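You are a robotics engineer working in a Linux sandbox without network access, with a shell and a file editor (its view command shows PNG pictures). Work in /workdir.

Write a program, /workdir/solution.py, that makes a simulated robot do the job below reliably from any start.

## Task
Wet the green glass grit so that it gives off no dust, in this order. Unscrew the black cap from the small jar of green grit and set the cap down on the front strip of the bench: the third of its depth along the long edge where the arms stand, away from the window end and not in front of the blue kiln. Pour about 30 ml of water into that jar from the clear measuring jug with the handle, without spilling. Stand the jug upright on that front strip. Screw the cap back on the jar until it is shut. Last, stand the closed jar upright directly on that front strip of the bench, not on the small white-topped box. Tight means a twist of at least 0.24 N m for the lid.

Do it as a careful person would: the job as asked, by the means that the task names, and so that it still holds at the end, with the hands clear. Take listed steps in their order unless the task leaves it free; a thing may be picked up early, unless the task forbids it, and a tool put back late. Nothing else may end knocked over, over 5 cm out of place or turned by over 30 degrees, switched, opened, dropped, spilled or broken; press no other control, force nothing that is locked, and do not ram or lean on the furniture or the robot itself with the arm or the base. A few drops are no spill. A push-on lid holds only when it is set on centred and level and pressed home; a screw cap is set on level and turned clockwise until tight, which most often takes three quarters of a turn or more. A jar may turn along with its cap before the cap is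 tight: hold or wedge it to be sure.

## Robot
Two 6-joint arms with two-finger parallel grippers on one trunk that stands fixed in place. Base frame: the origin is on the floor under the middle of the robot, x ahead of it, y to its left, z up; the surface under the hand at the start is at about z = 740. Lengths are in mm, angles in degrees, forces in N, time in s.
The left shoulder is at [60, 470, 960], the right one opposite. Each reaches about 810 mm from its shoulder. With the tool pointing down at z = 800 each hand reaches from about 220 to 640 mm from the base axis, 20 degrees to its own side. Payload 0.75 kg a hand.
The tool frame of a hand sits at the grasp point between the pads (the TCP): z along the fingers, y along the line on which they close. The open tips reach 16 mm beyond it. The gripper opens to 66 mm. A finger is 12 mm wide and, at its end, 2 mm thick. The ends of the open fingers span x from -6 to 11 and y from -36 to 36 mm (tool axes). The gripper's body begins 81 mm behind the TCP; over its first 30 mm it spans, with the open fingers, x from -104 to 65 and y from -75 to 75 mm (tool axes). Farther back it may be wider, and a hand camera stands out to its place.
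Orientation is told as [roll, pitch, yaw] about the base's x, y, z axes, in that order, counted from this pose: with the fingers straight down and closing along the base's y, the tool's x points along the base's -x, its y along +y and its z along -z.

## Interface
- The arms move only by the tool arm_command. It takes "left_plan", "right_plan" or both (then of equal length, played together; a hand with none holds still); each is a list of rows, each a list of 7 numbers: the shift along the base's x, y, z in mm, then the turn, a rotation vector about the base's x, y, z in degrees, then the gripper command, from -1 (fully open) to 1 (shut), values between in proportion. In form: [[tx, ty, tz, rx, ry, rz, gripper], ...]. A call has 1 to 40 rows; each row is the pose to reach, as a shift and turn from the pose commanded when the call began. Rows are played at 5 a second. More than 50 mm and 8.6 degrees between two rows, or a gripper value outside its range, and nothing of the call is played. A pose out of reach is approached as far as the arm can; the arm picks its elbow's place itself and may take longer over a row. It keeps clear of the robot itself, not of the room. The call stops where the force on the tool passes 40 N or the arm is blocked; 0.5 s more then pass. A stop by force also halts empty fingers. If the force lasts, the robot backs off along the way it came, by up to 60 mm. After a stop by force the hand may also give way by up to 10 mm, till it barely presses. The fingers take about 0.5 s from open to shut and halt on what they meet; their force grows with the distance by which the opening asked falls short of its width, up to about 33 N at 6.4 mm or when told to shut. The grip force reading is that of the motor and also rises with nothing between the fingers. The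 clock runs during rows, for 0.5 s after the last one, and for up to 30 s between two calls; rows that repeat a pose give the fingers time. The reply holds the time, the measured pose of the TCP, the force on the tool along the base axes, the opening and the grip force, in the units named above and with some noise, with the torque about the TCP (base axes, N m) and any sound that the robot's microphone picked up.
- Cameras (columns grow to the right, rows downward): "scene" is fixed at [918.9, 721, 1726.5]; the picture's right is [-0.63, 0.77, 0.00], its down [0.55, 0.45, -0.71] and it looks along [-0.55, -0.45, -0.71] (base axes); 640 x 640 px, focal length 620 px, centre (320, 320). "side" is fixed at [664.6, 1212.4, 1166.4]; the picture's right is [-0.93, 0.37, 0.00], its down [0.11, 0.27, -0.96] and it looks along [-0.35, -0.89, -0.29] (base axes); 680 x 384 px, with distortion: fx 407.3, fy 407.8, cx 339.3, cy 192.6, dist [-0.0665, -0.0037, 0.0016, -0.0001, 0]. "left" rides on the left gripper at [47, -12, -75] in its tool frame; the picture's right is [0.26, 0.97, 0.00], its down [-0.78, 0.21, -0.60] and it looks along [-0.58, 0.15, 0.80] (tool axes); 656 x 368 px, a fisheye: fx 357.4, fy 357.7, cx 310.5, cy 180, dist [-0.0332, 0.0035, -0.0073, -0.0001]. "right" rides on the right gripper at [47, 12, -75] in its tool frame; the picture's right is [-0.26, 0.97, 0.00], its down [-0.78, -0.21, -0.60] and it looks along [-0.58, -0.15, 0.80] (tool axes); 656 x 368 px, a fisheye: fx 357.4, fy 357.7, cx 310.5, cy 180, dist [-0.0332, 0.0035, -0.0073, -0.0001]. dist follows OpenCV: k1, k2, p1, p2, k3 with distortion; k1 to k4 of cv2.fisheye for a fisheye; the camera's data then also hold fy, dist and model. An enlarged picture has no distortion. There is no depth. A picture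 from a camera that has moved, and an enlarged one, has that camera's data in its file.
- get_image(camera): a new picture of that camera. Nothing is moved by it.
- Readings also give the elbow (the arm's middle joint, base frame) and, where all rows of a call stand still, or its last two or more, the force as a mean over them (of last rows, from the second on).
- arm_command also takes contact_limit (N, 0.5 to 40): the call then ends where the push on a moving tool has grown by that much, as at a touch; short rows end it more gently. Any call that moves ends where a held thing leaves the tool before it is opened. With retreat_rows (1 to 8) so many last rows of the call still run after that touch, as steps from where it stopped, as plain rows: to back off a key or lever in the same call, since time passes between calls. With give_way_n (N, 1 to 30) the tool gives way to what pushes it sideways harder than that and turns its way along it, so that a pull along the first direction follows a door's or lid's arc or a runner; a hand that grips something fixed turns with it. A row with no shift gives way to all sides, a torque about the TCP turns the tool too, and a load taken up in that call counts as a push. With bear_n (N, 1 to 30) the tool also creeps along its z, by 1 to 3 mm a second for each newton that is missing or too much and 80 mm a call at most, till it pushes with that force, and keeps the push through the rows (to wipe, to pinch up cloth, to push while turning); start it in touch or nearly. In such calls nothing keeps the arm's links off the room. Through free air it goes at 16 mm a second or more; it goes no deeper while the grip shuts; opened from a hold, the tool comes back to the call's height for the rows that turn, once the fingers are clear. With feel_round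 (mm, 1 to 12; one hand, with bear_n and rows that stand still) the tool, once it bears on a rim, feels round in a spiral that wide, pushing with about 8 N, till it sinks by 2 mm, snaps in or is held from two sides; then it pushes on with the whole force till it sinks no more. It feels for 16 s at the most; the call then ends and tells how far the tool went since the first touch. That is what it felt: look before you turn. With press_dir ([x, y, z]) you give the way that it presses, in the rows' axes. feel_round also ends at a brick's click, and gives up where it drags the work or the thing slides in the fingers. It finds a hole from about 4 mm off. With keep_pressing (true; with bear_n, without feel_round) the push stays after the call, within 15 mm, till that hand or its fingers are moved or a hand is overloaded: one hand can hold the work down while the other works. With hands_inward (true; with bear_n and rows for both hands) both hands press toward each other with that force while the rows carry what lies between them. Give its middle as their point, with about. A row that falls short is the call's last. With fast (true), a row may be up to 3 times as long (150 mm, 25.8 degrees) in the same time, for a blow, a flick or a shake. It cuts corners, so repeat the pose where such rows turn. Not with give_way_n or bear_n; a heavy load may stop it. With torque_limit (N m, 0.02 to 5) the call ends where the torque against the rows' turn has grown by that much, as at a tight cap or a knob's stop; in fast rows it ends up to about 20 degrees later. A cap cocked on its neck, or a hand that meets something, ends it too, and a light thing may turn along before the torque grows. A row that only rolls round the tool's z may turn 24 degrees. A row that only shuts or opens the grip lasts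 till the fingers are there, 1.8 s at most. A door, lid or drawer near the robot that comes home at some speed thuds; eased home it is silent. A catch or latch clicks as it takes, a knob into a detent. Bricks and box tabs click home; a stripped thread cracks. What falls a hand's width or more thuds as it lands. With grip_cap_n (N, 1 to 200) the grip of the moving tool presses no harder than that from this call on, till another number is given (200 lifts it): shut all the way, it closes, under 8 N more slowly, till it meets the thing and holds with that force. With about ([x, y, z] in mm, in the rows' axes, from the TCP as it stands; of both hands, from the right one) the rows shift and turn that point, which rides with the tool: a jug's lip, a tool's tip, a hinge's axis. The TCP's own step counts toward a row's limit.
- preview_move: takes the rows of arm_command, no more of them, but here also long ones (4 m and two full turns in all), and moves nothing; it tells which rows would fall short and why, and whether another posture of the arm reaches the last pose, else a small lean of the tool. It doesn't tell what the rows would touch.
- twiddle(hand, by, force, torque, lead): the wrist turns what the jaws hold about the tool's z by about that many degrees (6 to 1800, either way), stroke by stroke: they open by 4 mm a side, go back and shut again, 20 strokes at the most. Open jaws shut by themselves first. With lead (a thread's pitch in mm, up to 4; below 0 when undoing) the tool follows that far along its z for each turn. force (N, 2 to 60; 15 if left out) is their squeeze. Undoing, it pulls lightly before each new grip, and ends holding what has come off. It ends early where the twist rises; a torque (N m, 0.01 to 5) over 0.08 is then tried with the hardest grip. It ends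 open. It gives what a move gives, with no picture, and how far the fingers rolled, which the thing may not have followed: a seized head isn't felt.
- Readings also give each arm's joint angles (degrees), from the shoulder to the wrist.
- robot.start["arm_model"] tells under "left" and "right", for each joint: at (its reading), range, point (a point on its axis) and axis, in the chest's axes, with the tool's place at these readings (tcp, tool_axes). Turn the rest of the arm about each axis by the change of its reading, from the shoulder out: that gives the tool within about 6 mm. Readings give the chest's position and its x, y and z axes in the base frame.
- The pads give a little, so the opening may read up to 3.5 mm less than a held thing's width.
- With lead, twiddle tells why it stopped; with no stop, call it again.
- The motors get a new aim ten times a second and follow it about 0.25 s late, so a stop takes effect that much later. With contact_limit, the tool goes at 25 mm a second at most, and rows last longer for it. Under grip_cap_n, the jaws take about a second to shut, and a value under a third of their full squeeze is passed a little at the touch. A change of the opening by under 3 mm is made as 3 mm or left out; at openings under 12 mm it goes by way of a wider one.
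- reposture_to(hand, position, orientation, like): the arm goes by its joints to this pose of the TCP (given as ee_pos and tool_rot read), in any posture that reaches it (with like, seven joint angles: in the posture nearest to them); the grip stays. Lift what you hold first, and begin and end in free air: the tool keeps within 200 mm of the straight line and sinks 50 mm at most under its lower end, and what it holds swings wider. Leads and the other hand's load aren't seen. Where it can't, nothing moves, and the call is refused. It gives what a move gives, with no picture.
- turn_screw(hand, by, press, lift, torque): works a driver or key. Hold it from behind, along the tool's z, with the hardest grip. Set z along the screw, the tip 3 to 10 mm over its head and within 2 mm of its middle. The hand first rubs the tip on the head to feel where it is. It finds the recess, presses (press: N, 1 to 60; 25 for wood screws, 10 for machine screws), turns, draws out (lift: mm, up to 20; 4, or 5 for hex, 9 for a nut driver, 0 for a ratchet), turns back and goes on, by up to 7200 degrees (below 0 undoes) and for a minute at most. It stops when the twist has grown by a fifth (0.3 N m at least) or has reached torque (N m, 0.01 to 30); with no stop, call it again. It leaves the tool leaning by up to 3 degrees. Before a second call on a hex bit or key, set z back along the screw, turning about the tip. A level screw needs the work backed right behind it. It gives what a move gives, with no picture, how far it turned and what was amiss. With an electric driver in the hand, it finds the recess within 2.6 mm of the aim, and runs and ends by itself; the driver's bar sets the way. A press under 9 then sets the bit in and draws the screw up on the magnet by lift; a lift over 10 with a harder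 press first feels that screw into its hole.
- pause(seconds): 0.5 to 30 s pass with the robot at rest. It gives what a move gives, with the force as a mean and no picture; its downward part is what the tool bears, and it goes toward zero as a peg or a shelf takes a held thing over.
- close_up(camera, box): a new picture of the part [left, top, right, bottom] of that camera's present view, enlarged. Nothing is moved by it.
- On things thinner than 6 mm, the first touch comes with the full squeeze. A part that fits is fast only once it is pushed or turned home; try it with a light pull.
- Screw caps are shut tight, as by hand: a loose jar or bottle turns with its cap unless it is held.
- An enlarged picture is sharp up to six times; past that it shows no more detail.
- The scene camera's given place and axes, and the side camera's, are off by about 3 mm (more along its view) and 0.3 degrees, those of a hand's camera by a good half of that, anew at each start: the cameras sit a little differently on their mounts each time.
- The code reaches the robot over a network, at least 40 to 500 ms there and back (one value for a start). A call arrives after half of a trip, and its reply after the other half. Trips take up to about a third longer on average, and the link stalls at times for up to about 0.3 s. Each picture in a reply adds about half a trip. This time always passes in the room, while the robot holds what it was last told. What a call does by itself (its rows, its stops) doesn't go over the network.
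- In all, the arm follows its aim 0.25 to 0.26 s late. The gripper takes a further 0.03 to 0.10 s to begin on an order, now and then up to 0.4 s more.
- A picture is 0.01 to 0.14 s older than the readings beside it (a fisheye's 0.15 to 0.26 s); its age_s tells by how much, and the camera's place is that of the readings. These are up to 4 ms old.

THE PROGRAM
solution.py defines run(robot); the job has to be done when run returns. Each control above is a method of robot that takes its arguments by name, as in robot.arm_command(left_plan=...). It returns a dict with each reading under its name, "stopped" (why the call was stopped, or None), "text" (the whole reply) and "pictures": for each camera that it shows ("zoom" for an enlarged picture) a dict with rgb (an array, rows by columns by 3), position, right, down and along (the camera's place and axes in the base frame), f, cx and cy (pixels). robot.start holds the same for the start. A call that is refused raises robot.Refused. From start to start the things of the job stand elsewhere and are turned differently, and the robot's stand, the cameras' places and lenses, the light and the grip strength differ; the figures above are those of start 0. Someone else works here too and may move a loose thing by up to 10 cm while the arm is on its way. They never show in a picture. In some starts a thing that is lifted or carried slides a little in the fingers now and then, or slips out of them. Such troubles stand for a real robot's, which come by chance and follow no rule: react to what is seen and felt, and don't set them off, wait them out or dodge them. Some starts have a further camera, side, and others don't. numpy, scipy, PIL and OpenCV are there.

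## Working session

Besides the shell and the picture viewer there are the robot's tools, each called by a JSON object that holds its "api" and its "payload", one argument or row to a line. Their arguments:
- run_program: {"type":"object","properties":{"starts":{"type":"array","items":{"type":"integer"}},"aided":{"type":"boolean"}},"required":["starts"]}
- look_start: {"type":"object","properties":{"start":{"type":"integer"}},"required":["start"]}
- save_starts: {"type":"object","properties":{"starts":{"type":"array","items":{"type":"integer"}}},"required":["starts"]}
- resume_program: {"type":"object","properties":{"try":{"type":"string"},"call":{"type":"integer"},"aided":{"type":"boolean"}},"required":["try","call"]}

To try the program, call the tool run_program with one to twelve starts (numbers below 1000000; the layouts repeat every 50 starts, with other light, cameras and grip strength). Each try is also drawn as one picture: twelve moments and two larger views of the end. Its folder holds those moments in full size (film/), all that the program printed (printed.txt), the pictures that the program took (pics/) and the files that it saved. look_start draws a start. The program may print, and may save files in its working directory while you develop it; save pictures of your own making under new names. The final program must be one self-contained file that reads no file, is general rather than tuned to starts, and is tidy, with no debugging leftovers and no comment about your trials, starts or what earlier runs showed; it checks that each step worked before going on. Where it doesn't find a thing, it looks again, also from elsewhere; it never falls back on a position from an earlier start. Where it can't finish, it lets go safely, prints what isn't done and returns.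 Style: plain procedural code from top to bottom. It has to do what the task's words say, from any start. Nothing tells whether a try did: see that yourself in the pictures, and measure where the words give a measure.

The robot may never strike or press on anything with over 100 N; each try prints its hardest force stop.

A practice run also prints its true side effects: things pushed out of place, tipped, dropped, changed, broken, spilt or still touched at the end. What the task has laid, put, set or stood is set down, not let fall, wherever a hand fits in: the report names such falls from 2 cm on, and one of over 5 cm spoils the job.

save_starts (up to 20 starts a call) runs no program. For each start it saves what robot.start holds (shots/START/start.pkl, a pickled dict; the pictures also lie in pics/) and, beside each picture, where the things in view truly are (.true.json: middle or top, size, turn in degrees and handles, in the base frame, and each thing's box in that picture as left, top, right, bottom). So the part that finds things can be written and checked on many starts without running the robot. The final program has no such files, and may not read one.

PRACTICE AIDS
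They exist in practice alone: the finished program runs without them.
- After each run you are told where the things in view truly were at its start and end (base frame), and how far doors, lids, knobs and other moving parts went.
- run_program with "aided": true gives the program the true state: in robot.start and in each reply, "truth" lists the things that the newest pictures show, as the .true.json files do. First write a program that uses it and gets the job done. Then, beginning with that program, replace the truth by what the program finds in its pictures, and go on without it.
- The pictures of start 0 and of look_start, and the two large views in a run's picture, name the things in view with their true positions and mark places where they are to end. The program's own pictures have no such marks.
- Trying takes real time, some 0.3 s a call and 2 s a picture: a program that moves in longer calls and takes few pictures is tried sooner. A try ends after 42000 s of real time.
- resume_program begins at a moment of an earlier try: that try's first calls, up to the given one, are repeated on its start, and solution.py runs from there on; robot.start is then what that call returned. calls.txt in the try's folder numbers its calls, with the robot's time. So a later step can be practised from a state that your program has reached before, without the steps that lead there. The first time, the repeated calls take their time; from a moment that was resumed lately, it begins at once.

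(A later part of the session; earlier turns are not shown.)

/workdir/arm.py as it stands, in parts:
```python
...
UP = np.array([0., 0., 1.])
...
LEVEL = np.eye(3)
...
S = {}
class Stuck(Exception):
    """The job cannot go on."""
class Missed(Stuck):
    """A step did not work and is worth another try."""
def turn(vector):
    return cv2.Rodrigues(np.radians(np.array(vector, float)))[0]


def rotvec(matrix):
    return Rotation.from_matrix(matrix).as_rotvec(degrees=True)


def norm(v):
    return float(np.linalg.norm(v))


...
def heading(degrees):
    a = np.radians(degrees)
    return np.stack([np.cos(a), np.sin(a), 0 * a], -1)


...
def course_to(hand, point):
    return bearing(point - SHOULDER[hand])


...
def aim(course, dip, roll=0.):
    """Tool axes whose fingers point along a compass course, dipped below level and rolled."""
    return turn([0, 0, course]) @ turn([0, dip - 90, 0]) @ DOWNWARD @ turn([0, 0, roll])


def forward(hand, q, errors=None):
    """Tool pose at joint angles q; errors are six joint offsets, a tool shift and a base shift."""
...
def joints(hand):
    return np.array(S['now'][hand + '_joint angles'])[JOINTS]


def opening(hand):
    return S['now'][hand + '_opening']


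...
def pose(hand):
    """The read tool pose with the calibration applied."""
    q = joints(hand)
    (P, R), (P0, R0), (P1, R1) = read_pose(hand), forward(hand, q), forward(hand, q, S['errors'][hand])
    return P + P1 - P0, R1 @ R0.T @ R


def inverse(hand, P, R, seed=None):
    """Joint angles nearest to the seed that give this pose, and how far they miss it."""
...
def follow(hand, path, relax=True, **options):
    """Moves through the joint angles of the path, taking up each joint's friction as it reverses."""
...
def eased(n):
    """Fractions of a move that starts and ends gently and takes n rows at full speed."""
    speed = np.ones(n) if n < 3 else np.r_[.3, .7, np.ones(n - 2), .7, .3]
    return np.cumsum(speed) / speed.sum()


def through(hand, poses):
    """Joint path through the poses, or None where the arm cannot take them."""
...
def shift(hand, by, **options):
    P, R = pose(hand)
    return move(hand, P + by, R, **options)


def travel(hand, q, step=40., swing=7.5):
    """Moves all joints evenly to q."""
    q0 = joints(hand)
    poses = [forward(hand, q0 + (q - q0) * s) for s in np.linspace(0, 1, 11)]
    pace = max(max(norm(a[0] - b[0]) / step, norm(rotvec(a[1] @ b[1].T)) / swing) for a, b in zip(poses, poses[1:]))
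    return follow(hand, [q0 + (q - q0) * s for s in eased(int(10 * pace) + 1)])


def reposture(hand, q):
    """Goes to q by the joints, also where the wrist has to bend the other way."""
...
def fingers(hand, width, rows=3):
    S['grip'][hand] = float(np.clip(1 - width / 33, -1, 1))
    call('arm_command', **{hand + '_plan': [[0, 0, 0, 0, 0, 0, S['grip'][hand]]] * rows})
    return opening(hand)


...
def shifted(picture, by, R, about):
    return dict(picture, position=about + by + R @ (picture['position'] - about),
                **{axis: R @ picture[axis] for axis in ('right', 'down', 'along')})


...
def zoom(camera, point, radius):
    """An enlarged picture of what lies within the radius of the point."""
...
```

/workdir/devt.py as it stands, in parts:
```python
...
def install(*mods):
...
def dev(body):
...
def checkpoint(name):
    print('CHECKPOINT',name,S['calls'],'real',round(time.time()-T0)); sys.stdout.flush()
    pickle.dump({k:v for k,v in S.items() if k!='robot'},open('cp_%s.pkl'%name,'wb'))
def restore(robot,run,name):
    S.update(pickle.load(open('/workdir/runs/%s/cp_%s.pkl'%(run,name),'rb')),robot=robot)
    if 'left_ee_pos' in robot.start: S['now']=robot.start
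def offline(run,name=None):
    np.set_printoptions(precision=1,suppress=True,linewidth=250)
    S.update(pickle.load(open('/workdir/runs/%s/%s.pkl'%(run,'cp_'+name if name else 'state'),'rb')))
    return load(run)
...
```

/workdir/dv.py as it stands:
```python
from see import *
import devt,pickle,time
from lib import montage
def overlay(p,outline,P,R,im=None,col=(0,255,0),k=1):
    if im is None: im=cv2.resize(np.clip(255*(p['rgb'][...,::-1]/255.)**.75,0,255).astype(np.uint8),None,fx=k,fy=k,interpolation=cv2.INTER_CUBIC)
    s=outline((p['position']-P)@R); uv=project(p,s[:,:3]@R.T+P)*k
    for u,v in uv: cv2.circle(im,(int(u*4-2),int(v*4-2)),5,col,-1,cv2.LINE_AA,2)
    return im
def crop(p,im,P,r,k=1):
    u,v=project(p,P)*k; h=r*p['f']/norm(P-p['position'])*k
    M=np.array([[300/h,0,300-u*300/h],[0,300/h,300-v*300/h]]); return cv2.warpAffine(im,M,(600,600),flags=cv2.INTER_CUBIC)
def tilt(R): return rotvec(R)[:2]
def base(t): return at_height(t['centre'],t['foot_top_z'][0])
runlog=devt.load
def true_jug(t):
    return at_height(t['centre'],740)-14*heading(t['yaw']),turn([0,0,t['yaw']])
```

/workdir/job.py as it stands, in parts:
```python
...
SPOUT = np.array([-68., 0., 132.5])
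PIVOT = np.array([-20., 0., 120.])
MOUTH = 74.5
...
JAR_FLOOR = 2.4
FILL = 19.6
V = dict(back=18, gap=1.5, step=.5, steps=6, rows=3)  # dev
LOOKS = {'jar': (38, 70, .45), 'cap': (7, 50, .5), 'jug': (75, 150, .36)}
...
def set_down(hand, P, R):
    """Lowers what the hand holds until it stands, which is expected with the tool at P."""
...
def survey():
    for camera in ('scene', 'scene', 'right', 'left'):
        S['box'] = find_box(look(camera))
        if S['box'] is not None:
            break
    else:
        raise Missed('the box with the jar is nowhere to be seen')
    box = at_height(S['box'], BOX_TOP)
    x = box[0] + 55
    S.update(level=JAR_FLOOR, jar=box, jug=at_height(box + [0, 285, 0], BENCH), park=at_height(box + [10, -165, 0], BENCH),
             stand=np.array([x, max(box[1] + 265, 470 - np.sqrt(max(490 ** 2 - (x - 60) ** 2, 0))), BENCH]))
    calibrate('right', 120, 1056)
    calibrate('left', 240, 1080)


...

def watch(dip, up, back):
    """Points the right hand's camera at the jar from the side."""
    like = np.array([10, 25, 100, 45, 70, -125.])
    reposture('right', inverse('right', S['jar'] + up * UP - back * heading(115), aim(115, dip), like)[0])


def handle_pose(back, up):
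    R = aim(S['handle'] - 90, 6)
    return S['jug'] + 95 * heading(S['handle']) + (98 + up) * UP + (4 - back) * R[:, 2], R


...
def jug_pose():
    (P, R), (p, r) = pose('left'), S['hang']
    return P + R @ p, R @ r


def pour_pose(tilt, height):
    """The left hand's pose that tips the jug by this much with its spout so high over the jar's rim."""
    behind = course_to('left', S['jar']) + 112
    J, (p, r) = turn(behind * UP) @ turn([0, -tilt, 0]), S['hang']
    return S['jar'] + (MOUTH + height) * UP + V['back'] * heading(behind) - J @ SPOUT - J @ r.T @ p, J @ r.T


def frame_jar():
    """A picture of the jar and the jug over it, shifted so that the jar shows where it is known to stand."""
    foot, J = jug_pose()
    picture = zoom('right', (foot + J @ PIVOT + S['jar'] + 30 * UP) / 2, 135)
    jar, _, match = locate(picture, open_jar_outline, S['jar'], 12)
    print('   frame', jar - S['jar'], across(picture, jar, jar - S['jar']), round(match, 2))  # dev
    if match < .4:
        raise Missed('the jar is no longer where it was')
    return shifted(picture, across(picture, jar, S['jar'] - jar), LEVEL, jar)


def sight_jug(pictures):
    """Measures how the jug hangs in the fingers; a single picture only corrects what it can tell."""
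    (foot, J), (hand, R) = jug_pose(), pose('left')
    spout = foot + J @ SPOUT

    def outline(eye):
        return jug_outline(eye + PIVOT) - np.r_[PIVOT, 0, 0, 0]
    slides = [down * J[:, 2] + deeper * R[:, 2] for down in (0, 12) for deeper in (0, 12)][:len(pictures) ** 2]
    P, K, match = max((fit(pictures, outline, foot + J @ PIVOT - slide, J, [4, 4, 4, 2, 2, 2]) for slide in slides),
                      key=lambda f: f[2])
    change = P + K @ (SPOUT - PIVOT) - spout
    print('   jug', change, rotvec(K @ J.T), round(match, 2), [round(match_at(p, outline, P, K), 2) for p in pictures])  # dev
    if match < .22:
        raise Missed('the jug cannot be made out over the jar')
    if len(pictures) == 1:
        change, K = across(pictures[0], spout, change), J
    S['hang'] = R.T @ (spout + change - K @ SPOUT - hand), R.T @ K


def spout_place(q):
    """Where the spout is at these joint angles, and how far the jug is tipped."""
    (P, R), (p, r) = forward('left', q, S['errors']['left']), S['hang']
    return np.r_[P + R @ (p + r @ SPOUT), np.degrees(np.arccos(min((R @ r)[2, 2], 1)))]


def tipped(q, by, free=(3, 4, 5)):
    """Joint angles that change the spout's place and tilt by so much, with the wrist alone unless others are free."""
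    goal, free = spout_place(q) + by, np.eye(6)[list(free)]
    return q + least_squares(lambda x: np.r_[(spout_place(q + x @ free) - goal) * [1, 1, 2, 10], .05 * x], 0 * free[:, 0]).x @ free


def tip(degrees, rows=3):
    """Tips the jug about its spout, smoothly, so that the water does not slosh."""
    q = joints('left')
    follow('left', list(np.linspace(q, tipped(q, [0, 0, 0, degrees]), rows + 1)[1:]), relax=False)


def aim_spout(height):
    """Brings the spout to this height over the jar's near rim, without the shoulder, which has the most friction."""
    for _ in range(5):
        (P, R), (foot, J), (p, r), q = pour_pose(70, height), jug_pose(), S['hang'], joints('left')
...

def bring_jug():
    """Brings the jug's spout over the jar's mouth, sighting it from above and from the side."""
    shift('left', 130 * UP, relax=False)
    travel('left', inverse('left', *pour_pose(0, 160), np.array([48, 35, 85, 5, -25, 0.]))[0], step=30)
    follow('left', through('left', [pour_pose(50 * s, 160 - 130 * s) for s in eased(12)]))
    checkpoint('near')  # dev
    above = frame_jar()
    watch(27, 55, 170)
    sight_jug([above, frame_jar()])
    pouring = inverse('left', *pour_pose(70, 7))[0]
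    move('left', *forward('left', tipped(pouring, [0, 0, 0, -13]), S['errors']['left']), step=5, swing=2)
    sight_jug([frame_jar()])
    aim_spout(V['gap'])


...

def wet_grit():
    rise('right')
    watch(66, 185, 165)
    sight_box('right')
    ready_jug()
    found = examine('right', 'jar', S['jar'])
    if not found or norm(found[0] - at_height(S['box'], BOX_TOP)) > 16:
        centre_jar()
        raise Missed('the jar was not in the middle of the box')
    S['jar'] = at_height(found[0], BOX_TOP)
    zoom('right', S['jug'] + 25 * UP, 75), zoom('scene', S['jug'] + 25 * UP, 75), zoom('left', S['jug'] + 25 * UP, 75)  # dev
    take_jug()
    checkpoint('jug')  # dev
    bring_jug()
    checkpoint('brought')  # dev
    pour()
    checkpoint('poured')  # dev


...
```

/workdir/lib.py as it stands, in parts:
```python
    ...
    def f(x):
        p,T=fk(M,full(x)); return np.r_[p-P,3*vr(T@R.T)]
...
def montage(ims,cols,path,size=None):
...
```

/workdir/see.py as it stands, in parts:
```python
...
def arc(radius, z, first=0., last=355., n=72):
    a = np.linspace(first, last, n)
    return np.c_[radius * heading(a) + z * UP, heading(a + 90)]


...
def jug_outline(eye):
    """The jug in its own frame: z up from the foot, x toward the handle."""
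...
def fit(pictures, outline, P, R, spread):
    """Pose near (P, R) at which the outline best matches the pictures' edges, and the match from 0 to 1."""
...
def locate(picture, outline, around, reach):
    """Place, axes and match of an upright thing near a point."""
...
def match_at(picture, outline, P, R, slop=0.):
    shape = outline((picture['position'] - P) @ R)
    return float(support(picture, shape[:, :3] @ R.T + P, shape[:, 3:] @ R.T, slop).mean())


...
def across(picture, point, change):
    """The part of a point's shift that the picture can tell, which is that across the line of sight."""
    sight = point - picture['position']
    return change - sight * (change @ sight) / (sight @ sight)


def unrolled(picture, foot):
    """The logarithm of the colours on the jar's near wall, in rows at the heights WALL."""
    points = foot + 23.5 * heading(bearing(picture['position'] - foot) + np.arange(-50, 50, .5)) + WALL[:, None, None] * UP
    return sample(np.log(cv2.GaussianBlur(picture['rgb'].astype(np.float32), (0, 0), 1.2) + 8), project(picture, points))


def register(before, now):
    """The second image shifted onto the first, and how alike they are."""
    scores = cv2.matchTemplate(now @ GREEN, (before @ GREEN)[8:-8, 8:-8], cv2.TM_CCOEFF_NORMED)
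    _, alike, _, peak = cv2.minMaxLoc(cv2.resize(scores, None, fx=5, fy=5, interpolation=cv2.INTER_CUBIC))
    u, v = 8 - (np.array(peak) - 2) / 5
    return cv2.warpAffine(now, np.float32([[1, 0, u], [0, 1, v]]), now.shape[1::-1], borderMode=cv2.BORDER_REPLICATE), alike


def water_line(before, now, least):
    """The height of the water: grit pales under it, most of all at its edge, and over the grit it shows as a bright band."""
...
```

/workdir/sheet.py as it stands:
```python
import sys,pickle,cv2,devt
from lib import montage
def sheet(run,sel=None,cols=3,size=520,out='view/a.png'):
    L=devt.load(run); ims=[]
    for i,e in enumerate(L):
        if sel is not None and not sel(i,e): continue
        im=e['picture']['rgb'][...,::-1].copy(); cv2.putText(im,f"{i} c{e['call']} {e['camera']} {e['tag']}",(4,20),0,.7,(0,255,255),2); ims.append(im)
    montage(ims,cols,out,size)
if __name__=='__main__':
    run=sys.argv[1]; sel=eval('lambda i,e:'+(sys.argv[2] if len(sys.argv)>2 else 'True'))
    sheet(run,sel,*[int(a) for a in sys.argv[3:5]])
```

```bash
cd /workdir && cp job.py job_027.py && python - <<'E'
s=open('job.py').read()
a=s.index('def watch('); b=s.index('def handle_pose')
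s=s[:a]+'''def pour_course():
    """The compass course from the jar to the jug along which one wrist joint does nearly all the tipping."""
    return course_to('left', S['jar']) + 112


def watch(view):
    """Points the right hand's camera at the jar."""
    course, dip, up, back, like = {'high': (115, 66, 185, 165, [10, 25, 100, 45, 70, -125.]),
                                   'level': (115, 27, 55, 170, [10, 25, 100, 45, 70, -125.]),
                                   'front': (pour_course(), 66, 175, 150, [40, 10, 110, 0, 70, 0.])}[view]
    reposture('right', inverse('right', S['jar'] + up * UP - back * heading(course), aim(course, dip), np.array(like))[0])


'''+s[b:]
s=s.replace("watch(66, 185, 165)","watch('high')")
a=s.index('def pour_pose'); b=s.index('def frame_jar')
s=s[:a]+'''def spout_goal(height):
    """Where the spout has to be for its lip to lie just inside the jar's near rim."""
    return S['jar'] + (MOUTH + height) * UP + V['back'] * heading(pour_course())


def pour_pose(tilt, height):
    """The left hand's pose that tips the jug by this much with its spout so high over the jar's rim."""
    J, (p, r) = turn(pour_course() * UP) @ turn([0, -tilt, 0]), S['hang']
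    return spout_goal(height) - J @ SPOUT - J @ r.T @ p, J @ r.T


'''+s[b:]
a=s.index('def sight_jug'); b=s.index('def wet_grit')
s=s[:a]+'''def sight_jug(pictures):
    """How the jug hangs in the fingers, and how far that moves the spout; one picture only corrects what it can tell."""
    (foot, J), (hand, R) = jug_pose(), pose('left')
    spout = foot + J @ SPOUT

    def outline(eye):
        return jug_outline(eye + PIVOT) - np.r_[PIVOT, 0, 0, 0]
    slides = [down * J[:, 2] + deeper * R[:, 2] for down in (0, 12) for deeper in (0, 12)][:len(pictures) ** 2]
    P, K, match = max((fit(pictures, outline, foot + J @ PIVOT - slide, J, [4, 4, 4, 2, 2, 2]) for slide in slides),
                      key=lambda f: f[2])
    change = P + K @ (SPOUT - PIVOT) - spout
    print('   jug', change, rotvec(K @ J.T), round(match, 2), [round(match_at(p, outline, P, K), 2) for p in pictures])  # dev
    if match < .22:
        raise Missed('the jug cannot be made out over the jar')
    if len(pictures) == 1:
        change, K = across(pictures[0], spout, change), J
    return (R.T @ (spout + change - K @ SPOUT - hand), R.T @ K), norm(change)


def spout_place(q):
    """Where the spout is at these joint angles, and how far the jug is tipped."""
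    (P, R), (p, r) = forward('left', q, S['errors']['left']), S['hang']
    P = P + pose('left')[0] - forward('left', joints('left'), S['errors']['left'])[0]
    return np.r_[P + R @ (p + r @ SPOUT), np.degrees(np.arccos(min((R @ r)[2, 2], 1)))]


def tipped(q, height, tilt, free=(3, 4, 5)):
    """Joint angles near q for this height of the spout and tilt of the jug, by the wrist alone unless others are free."""
    goal, free = np.r_[spout_goal(height), tilt], np.eye(6)[list(free)]
    return q + least_squares(lambda x: np.r_[(spout_place(q + x @ free) - goal) * [1, 1, 2, 10], .05 * x], 0 * free[:, 0]).x @ free


def glide(start, end, rows):
    """A joint path so gentle at both ends that the water does not slosh."""
    return [start + (end - start) * (1 - np.cos(np.pi * k / rows)) / 2 for k in range(1, rows + 1)]


def ready_pose(height):
    """Joint angles from which the wrist alone tips the jug into the pouring pose, with the water still far from the lip."""
    return tipped(inverse('left', *pour_pose(71, height))[0], height, SAFE_TILT)


def aim_spout():
    """Sights the spout from the front and from the side and brings it down to the jar's rim."""
    watch('front')
    front = frame_jar()
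    watch('level')
    S['hang'] = sight_jug([front, frame_jar()])[0]
    follow('left', glide(joints('left'), ready_pose(V['gap'] + 4), 8))
    S['hang'] = sight_jug([frame_jar()])[0]
    for _ in range(5):
        q = joints('left')
        miss = spout_goal(V['gap']) - spout_place(q)[:3]
        print('   spout miss', miss)  # dev
        if norm(miss * [1, 1, 2]) < 2.5:
            return
        follow('left', glide(q, tipped(q, V['gap'], SAFE_TILT, (0, 2, 3, 4, 5)), 4))


def bring_jug():
    shift('left', 130 * UP, relax=False)
    travel('left', inverse('left', *pour_pose(0, 160), np.array([48, 35, 85, 5, -25, 0.]))[0], step=30)
    follow('left', through('left', [pour_pose(45 * s, 160 - 120 * s) for s in eased(11)]), relax=False)
    follow('left', glide(joints('left'), ready_pose(22), 12))


def back_off():
    """Tips the jug back and lifts its spout clear of the jar."""
    q = joints('left')
    back = tipped(q, spout_place(q)[2] - spout_goal(0)[2], SAFE_TILT)
    follow('left', glide(q, back, 8), relax=False)
    shift('left', 20 * UP, step=5)


def dash(tilt):
    """Tips the jug this far for a moment: a slow trickle would spatter."""
    q = joints('left')
    peak = tipped(q, V['gap'], tilt)
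    rise = glide(q, peak, int((tilt - spout_place(q)[3]) / V['rate']) + 2)
    follow('left', rise + [peak] * V['hold'] + glide(peak, tipped(peak, V['gap'], tilt - 7), V['fall']), relax=False)


def pour():
    """Pours dash by dash, judging each tilt from what the last one gave. False if the jug shifts in the fingers."""
    width, tilt = opening('left'), S['tilt'] - 3
    while tilt < 88:
        before = S['poured']
        dash(tilt)
        time.sleep(1)
        gauge()
        S['tilt'], gain = tilt, max(S['poured'] - before, 1.5)
        print('   DASH tilt', round(tilt, 2), 'now', spout_place(joints('left')) - np.r_[spout_goal(0), 0], 'level', round(S['level'], 1), 'ml', round(S['poured'], 1))  # dev
        if S['poured'] > DOSE - 3.5:
            return True
        if sight_jug([frame_jar()])[1] > 4.5 or abs(opening('left') - width) > .4:
            return False
        wanted = min(DOSE - S['poured'], 16 + 1.5 * gain)
        tilt += np.log(np.expm1(wanted / 10) / -np.expm1(-gain / 10)) / 1.12
    raise Stuck('the water in the jar does not rise to 30 ml')


def jar_wall():
    picture = zoom('right', S['jar'] + 42 * UP, 60)
    foot = fit([picture], open_jar_outline, S['jar'], LEVEL, [1.5, 1.5, 1.5, 0, 0, 0])[0]
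    return unrolled(picture, S['jar'] + across(picture, foot, foot - S['jar']))


def gauge():
    """Reads from the water's height how much the jar holds; the grit takes up part of the room."""
    now, alike = register(S['wall'], jar_wall())
    print('   alike', round(alike, 2))  # dev
    if alike < .6:
        raise Missed('the jar is no longer where it was')
    S['level'] = water_line(S['wall'], now, S['least'])
    S['poured'] = np.interp(S['level'], [3, 22.5, 42], [0, 20.5, 60])


def return_jug():
    if spout_place(joints('left'))[3] > SAFE_TILT - 8:
        back_off()
    if spout_place(joints('left'))[3] > 15:
        follow('left', glide(joints('left'), inverse('left', *pour_pose(45, 45))[0], 12), relax=False)
        follow('left', through('left', [pour_pose(45 * (1 - s), 45 + 115 * s) for s in eased(10)]))
    P, R = S['taken']
    R = turn(2.5 * R[:, 2]) @ R
    if pose('left')[0][2] > P[2] + 80:
        travel('left', inverse('left', P + 130 * UP, R, np.array([30, 5, 140, 5, -55, 0.]))[0], step=30)
    set_down('left', P, R)


'''+s[b:]
s=s.replace('''    bring_jug()
    checkpoint('brought')  # dev
    pour()
    checkpoint('poured')  # dev
''','''    bring_jug()
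    checkpoint('brought')  # dev
    fill_jar()
    checkpoint('poured')  # dev
''')
s=s.replace('def wet_grit','''def fill_jar():
    for attempt in range(6):
        aim_spout()
        if attempt == 0:
            S['wall'], S['least'] = jar_wall(), S['level']
        if pour():
            return
        back_off()
    raise Missed('the jug keeps shifting in the fingers')


def wet_grit''')
s=s.replace("FILL = 19.6\nV = dict(back=18, gap=1.5, step=.5, steps=6, rows=3)  # dev","DOSE = 30.\nSAFE_TILT = 55.\nV = dict(back=26, gap=2, rate=1.3, hold=2, fall=5)  # dev")
s=s.replace("S.update(level=JAR_FLOOR,","S.update(level=JAR_FLOOR, poured=0., tilt=69.,")
open('job.py','w').write(s)
E
cat > exp.py <<'E'
import sys,os,re
import numpy as np, arm, see, job, devt
from job import *
def stains():
    job.watch('high'); job.zoom('right',S['jar'],130)
def trial(**v):
    job.V.update(v); S.update(poured=0.,tilt=69.)
    job.shift('left',15*UP,step=4)
    job.fill_jar()
    job.back_off(); stains()
E
cat > solution.py <<'E'
import sys,os,re; sys.path.insert(0,'/workdir')
import numpy as np, arm, see, job, devt, exp
from arm import S, UP
def run(robot):
    print(os.getcwd())
    devt.restore(robot,'027_start6','brought'); devt.install(see,job)
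    devt.dev(lambda: exp.trial())
E
python - <<'E'
import sys; sys.path.insert(0,'/workdir')
import os; os.chdir('/workdir')
from dv import *
import job,time
devt.offline('027_start6','brought')
t=time.time(); q=joints('left'); print(q,job.spout_place(q)); 
for h in (22,6): r=job.ready_pose(h); print(r,job.spout_place(r)-np.r_[job.spout_goal(0),0])
r=job.ready_pose(2)
for T in (55,60,66,70,74,78): p=job.tipped(r,2,T); print(p,job.spout_place(p)-np.r_[job.spout_goal(0),0])
print(time.time()-t)
E
```

```text
[ 61.6  35.2  86.5  54.6 -39.4 -97.3] [ 392.9 -133.   882.3   56.2]
[  62.2   33.8   81.6   73.5  -38.3 -113.8] [ 0.2 -0.4 21.9 55. ]
[  62.2   35.2   82.4   70.9  -38.9 -110.4] [ 0.2 -0.4  5.9 55. ]
[  62.2   35.6   82.6   70.2  -39.  -109.6] [ 0.2 -0.3  1.9 55. ]
[  62.2   35.6   82.6   63.1  -38.1 -109.6] [ 0.2 -0.3  1.9 60. ]
[  62.2   35.6   82.6   54.8  -37.  -109.3] [ 0.2 -0.3  1.9 66. ]
[  62.2   35.6   82.6   49.3  -36.3 -109. ] [ 0.2 -0.3  1.9 70. ]
[  62.2   35.6   82.6   43.9  -35.7 -108.6] [ 0.2 -0.3  1.9 74. ]
[  62.2   35.6   82.6   38.4  -35.1 -108. ] [ 0.2 -0.3  1.9 78. ]
0.1930992603302002
```

{"api": "resume_program", "payload": {
  "try": "027_start6",
  "call": 97,
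  "aided": true
}}

```text
start 6: the program ran to its end; ended at 211 s after 28 calls; force stops 0; side effects: water jug tipped; water jug is still touched; picture: runs/029_start6/film.png
truly, at the start (base frame, mm): green frit jar middle [380.0, -150.0, 842.0], turned -90.0 degrees; lid middle [380.0, -150.0, 876.0], turned -90.0 degrees; bench front strip top [400.0, 150.0, 740.0], turned -90.0 degrees; measuring jug middle [438.0, 218.0, 812.0], turned 86.0 degrees; dark lens box middle [380.0, -150.0, 773.0], turned -90.0 degrees; ultraviolet lamp slider middle [555.0, -29.0, 769.0], slid to -0.0 (shut 0.0, open 8.0); ultraviolet hand lamp middle [555.0, -27.0, 754.0], turned -90.0 degrees
truly, at the end (base frame, mm): green frit jar middle [380.0, -151.0, 842.0], turned -90.0 degrees; lid middle [395.0, -315.0, 746.0], turned -112.0 degrees; bench front strip top [400.0, 150.0, 740.0], turned -90.0 degrees; measuring jug middle [448.0, -46.0, 924.0], turned 51.0 degrees; ultraviolet lamp slider middle [555.0, -29.0, 769.0], slid to -0.0 (shut 0.0, open 8.0); dark lens box middle [380.0, -150.0, 773.0], turned -90.0 degrees; cobalt rod end middle [576.0, -335.0, 747.0], turned -100.0 degrees; scrap glass tin middle [600.0, -335.0, 770.0], turned -90.0 degrees; ultraviolet hand lamp middle [555.0, -27.0, 754.0], turned -90.0 degrees; sea green rod end middle [592.0, -335.0, 747.0], turned -92.0 degrees; lid middle [650.0, -80.0, 810.0], turned -90.0 degrees; quench jar middle [625.0, -230.0, 790.0], turned -90.0 degrees; coral rod end middle [608.0, -335.0, 747.0], turned -84.0 degrees; lid middle [635.0, -145.0, 810.0], turned -90.0 degrees; white rod end middle [624.0, -335.0, 747.0], turned -76.0 degrees; cobalt frit jar middle [650.0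, -80.0, 776.0], turned -90.0 degrees
truly, parts that move: ultraviolet lamp slider slides from 0 (shut) to 8 (open) mm: -0 at the start, -0 to -0 on the way, -0 at the end; kiln rod flap turns from 0 (shut) to 120 (open) degrees: -0 at the start, -0 to -0 on the way, -0 at the end; kiln door turns from 0 (shut) to 92 (open) degrees: 0 at the start, 0 to 0 on the way, 0 at the end; lighter button slides from 0 (shut) to 6 (open) mm: -0 at the start, -0 to -0 on the way, -0 at the end; tweezer arm turns from 0 (shut) to 5 (open) degrees: -0 at the start, -0 to -0 on the way, -0 at the end
/workdir/runs/029_start6
```

```bash
cd /workdir && cat runs/029_start6/out.txt | cut -c1-170 | sed 's/ F \[.*//'
```

```text
 98 162.5 l move<shift             [465.1 -35.9 993.6] q [  61.6   34.6   86.5   57.   -38.4 -100.7]
         true  jar [380, -151, 842, -90, 0]  lid [395, -315, 746, -112, 0]  jug [445, -51, 914, 52, 55]  box [380, -150, 773, -90, 0]
 99 165.0 r reposture<watch        [ 282.8 -264.8  973.8] q [ 42.2 -21.  131.2   2.7  46.4 -11.5]
   frame [ 1.2 -0.5  0.1] [ 1.  -0.6  0.3] 0.79
101 168.3 r reposture<watch        [ 447.3 -305.5  855.7] q [   1.8   39.8   92.9   52.8   86.1 -138.6]
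         true  jug [446, -52, 916, 52, 55]
   frame [ 0.8 -2.8  1. ] [-0.3 -0.   0.5] 0.66
   jug [ 0.1 -1.2  2.6] [-1.8  0.7 -0.5] 0.42 [0.33, 0.51]
103 172.4 l aim_spout<fill_jar     [ 469.   -31.  1000.7] q [  62.6   34.7   82.1   72.4  -40.2 -113.2]
         true  jug [446, -46, 922, 53, 55]
   frame [ 0.6 -3.1  0.7] [-0.6 -0.2  0.2] 0.66
   jug [ 0.2 -1.1 -2.9] [ 0.1 -0.5  0.4] 0.55 [0.55]
   spout miss [-1.3 -0.9 -8.8]
105 174.7 l aim_spout<fill_jar     [465.7 -36.1 998.7] q [ 61.7  34.6  86.2  56.5 -39.4 -99.6]
         true  jug [448, -51, 919, 54, 56]
   spout miss [ 2.9  1.4 -4.9]
106 176.6 l aim_spout<fill_jar     [466.8 -34.1 996.1] q [ 61.3  34.6  87.   54.5 -39.4 -97.8]
         true  jug [449, -49, 916, 53, 56]
   spout miss [ 2.  -0.9 -2.1]
107 178.4 l aim_spout<fill_jar     [467.1 -32.  994.4] q [ 61.2  34.6  87.4  54.3 -39.7 -97.8]
         true  jug [450, -47, 914, 54, 56]
   spout miss [ 1.1 -3.5  0.5]
108 180.3 l aim_spout<fill_jar     [467.4 -31.8 992.9] q [ 61.2  34.6  87.4  54.9 -39.5 -98.5]
         true  jug [449, -46, 912, 53, 57]
   spout miss [ 1.1 -4.4  2.3]
109 182.2 l aim_spout<fill_jar     [468.1 -32.3 994.9] q [ 61.2  34.6  87.   54.9 -39.5 -98. ]
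         true  jug [450, -48, 915, 53, 56]
111 186.6 l dash<pour              [ 463.2  -42.8 1003.4] q [ 61.2  34.7  87.   48.6 -38.8 -97.7]
         true  jug [450, -53, 921, 52, 60]
   alike 1.0
   DASH tilt 66.0 now [-3.2  1.9  2.4 59.2] level 2.4 ml 0.0
   frame [ 0.3 -2.3  0.9] [-0.5 -0.1  0.5] 0.66
   jug [-2.   3.5  0.5] [ 0.8  1.  -0.6] 0.5 [0.5]
114 192.2 l dash<pour              [ 461.7  -46.4 1008.1] q [ 61.2  34.7  87.   45.7 -39.1 -98.2]
         true  jug [451, -55, 925, 53, 63]
   alike 0.98
   DASH tilt 69.23 now [-1.1  3.1  1.8 62.1] level 9.0 ml 6.3
   frame [ 0.2 -2.1  1.1] [-0.6 -0.1  0.8] 0.62
   jug [-2.7  4.2  1.8] [ 0.8  1.8 -0.6] 0.46 [0.46]
117 197.8 l dash<pour              [ 457.6  -53.1 1015.1] q [ 61.1  34.7  87.   41.1 -39.3 -97.3]
         true  jug [451, -59, 932, 54, 66]
   alike 0.9
   DASH tilt 71.94 now [-1.4  1.3  3.8 64.9] level 23.4 ml 22.3
   frame [-1.7  3.   1.7] [-0.6  0.1  2.2] 0.6
   jug [-1.  -2.1 -3.2] [ 0.3 -0.1 -0.8] 0.49 [0.49]
120 202.9 l dash<pour              [ 458.1  -52.4 1013.1] q [ 61.1  34.7  87.   41.9 -39.  -98.7]
         true  jug [452, -57, 930, 53, 66]
   alike 0.92
   DASH tilt 72.27 now [-0.6  3.9  0.6 65.6] level 28.8 ml 33.3
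122 206.4 l back_off<trial         [468.  -33.7 994.8] q [ 61.1  34.7  87.   54.6 -39.  -97.9]
         true  jug [449, -49, 915, 52, 55]
123 208.9 l move<shift             [ 467.9  -32.3 1003.4] q [  61.1   33.3   86.7   57.7  -37.6 -101.6]
         true  jug [447, -46, 924, 51, 56]
124 210.3 r reposture<watch        [ 446.8 -301.7  970.5] q [  14.1   17.7   87.1   22.3   82.8 -107. ]
```

```bash
cd /workdir && python sheet.py 029_start6 "e['tag'] in ('jar_wall','stains')" 3 640
```

```text
(no output)
```

View /workdir/view/a.png

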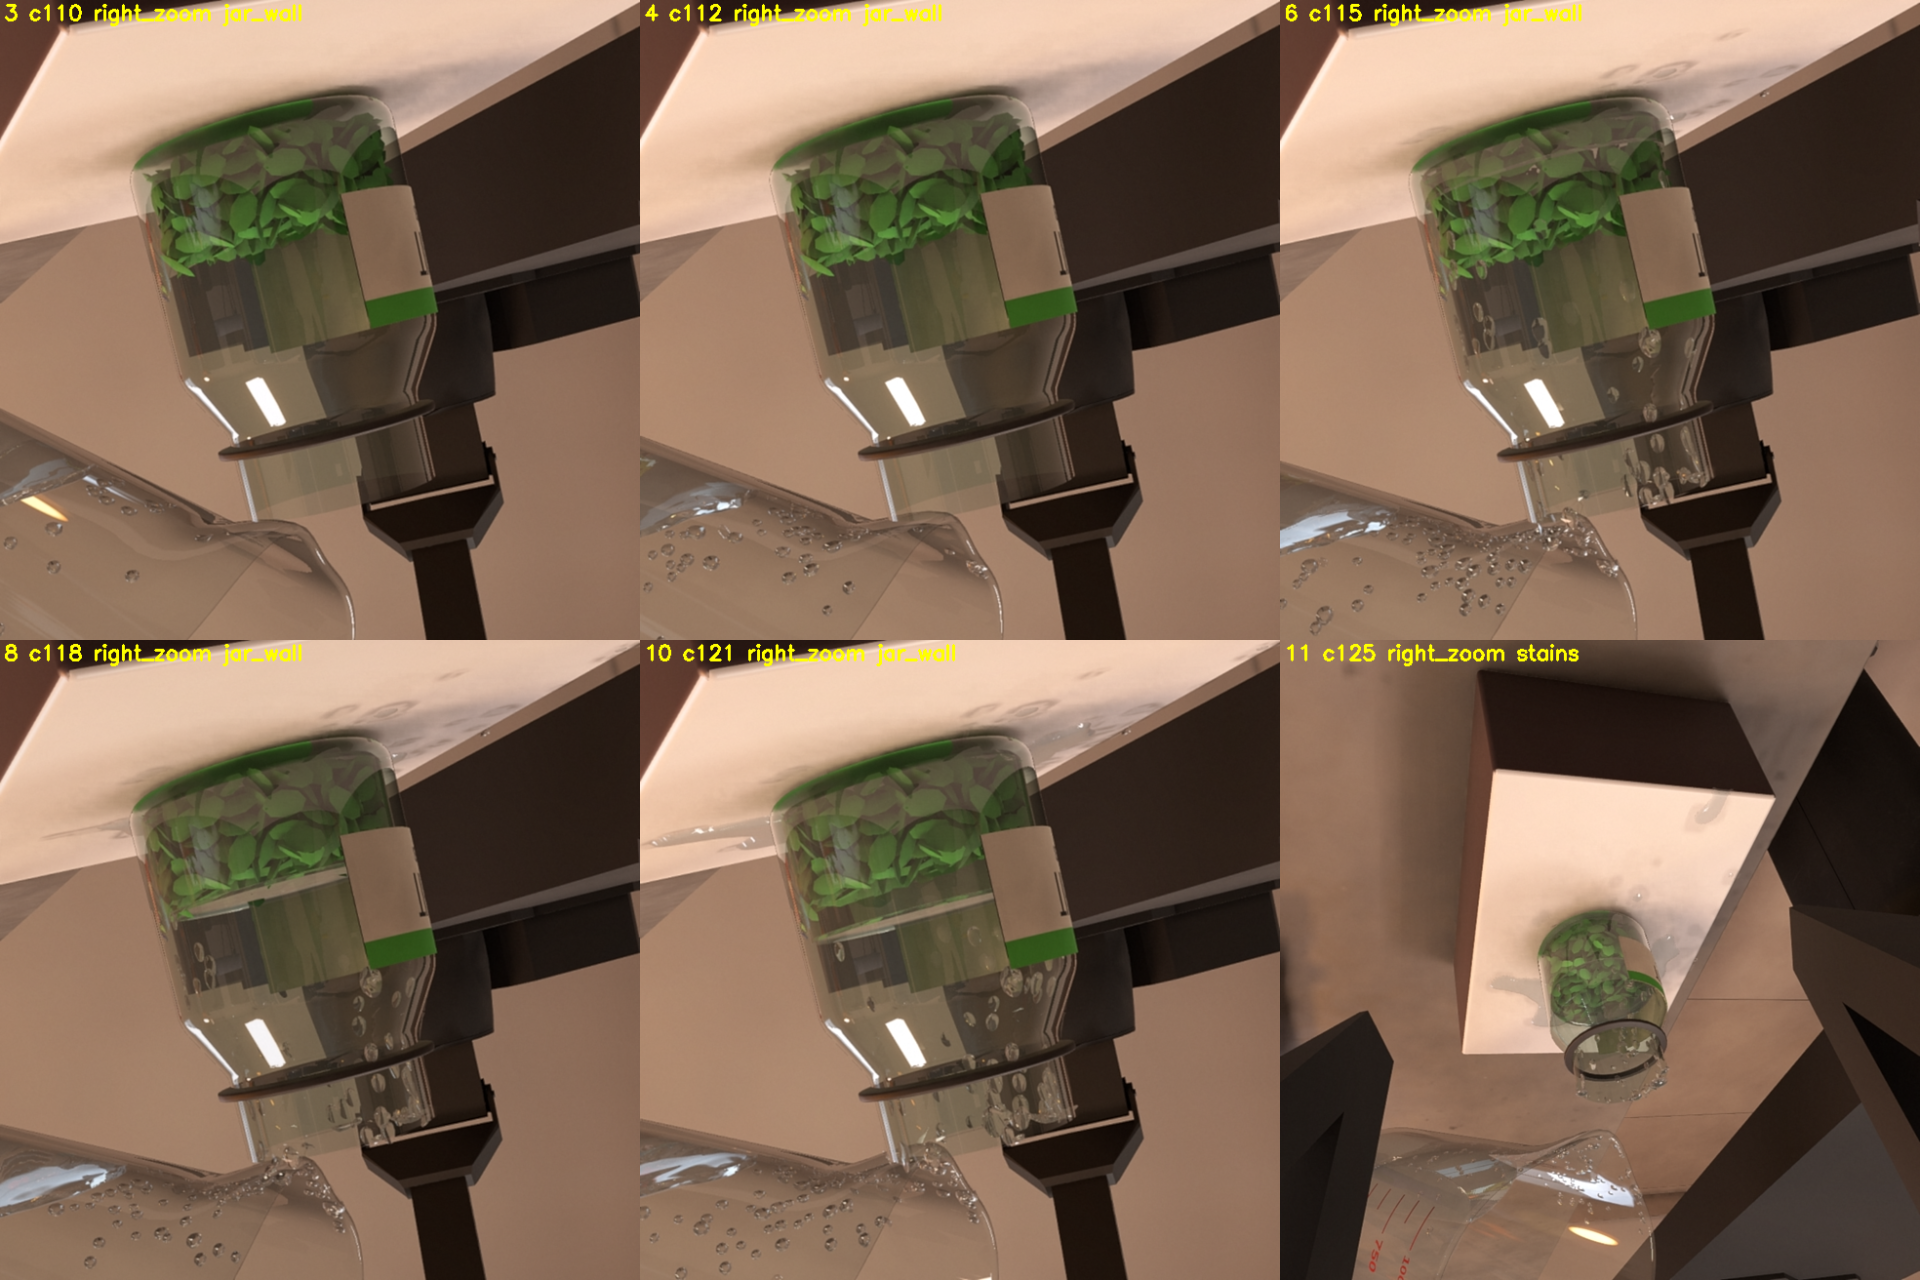

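```bash
cd /workdir && cat > t33.py <<'E'
from dv import *
import job,sys
ims=[]
for run in sys.argv[1:]:
    L=devt.offline(run); F=[e for e in L if e['tag']=='frame_jar'][:2]; pics=[]
    for e in F:
        p=e['picture']; jar,_,m=locate(p,open_jar_outline,S['jar'],12); pics.append(shifted(p,across(p,jar,S['jar']-jar),LEVEL,jar))
    S['now']=F[1]['now']; hang,_=job.sight_jug(pics); S['hang']=hang; foot,J=job.jug_pose()
    print([ [round(match_at(p,jug_outline,foot,J@turn([0,0,a])),3) for a in range(-6,7)] for p in pics])
    for p in pics:
        im=overlay(p,jug_outline,foot,J,k=2); overlay(p,lambda eye:np.r_[arc(19.3,74.5),arc(22,60)],S['jar'],LEVEL,im,(255,0,0),k=2)
        ims.append(np.ascontiguousarray(crop(p,im,foot+J@job.SPOUT+20*UP,50,2)[::-1,::-1]))
        if p is pics[0 if run>'029' else 1]: ims.append(np.ascontiguousarray(crop(p,im,foot+J@np.array([80,0,120]),50,2)[::-1,::-1]))
montage(ims,3,'view/a.png',600)
E
python t33.py 028_start6 029_start6
```

```text
   jug [ 0.9  0.2 -1.6] [-0.1 -0.1 -0. ] 0.4 [0.48, 0.32]
[[0.34, 0.374, 0.416, 0.446, 0.458, 0.461, 0.477, 0.482, 0.469, 0.436, 0.421, 0.404, 0.39], [0.196, 0.207, 0.212, 0.203, 0.191, 0.235, 0.323, 0.224, 0.167, 0.133, 0.115, 0.096, 0.101]]
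   jug [-0.  -0.3  2.7] [-0.  -0.  -0.1] 0.42 [0.32, 0.52]
[[0.221, 0.249, 0.274, 0.27, 0.262, 0.266, 0.324, 0.299, 0.261, 0.241, 0.23, 0.214, 0.199], [0.424, 0.442, 0.435, 0.431, 0.448, 0.492, 0.515, 0.489, 0.459, 0.417, 0.399, 0.378, 0.372]]
```

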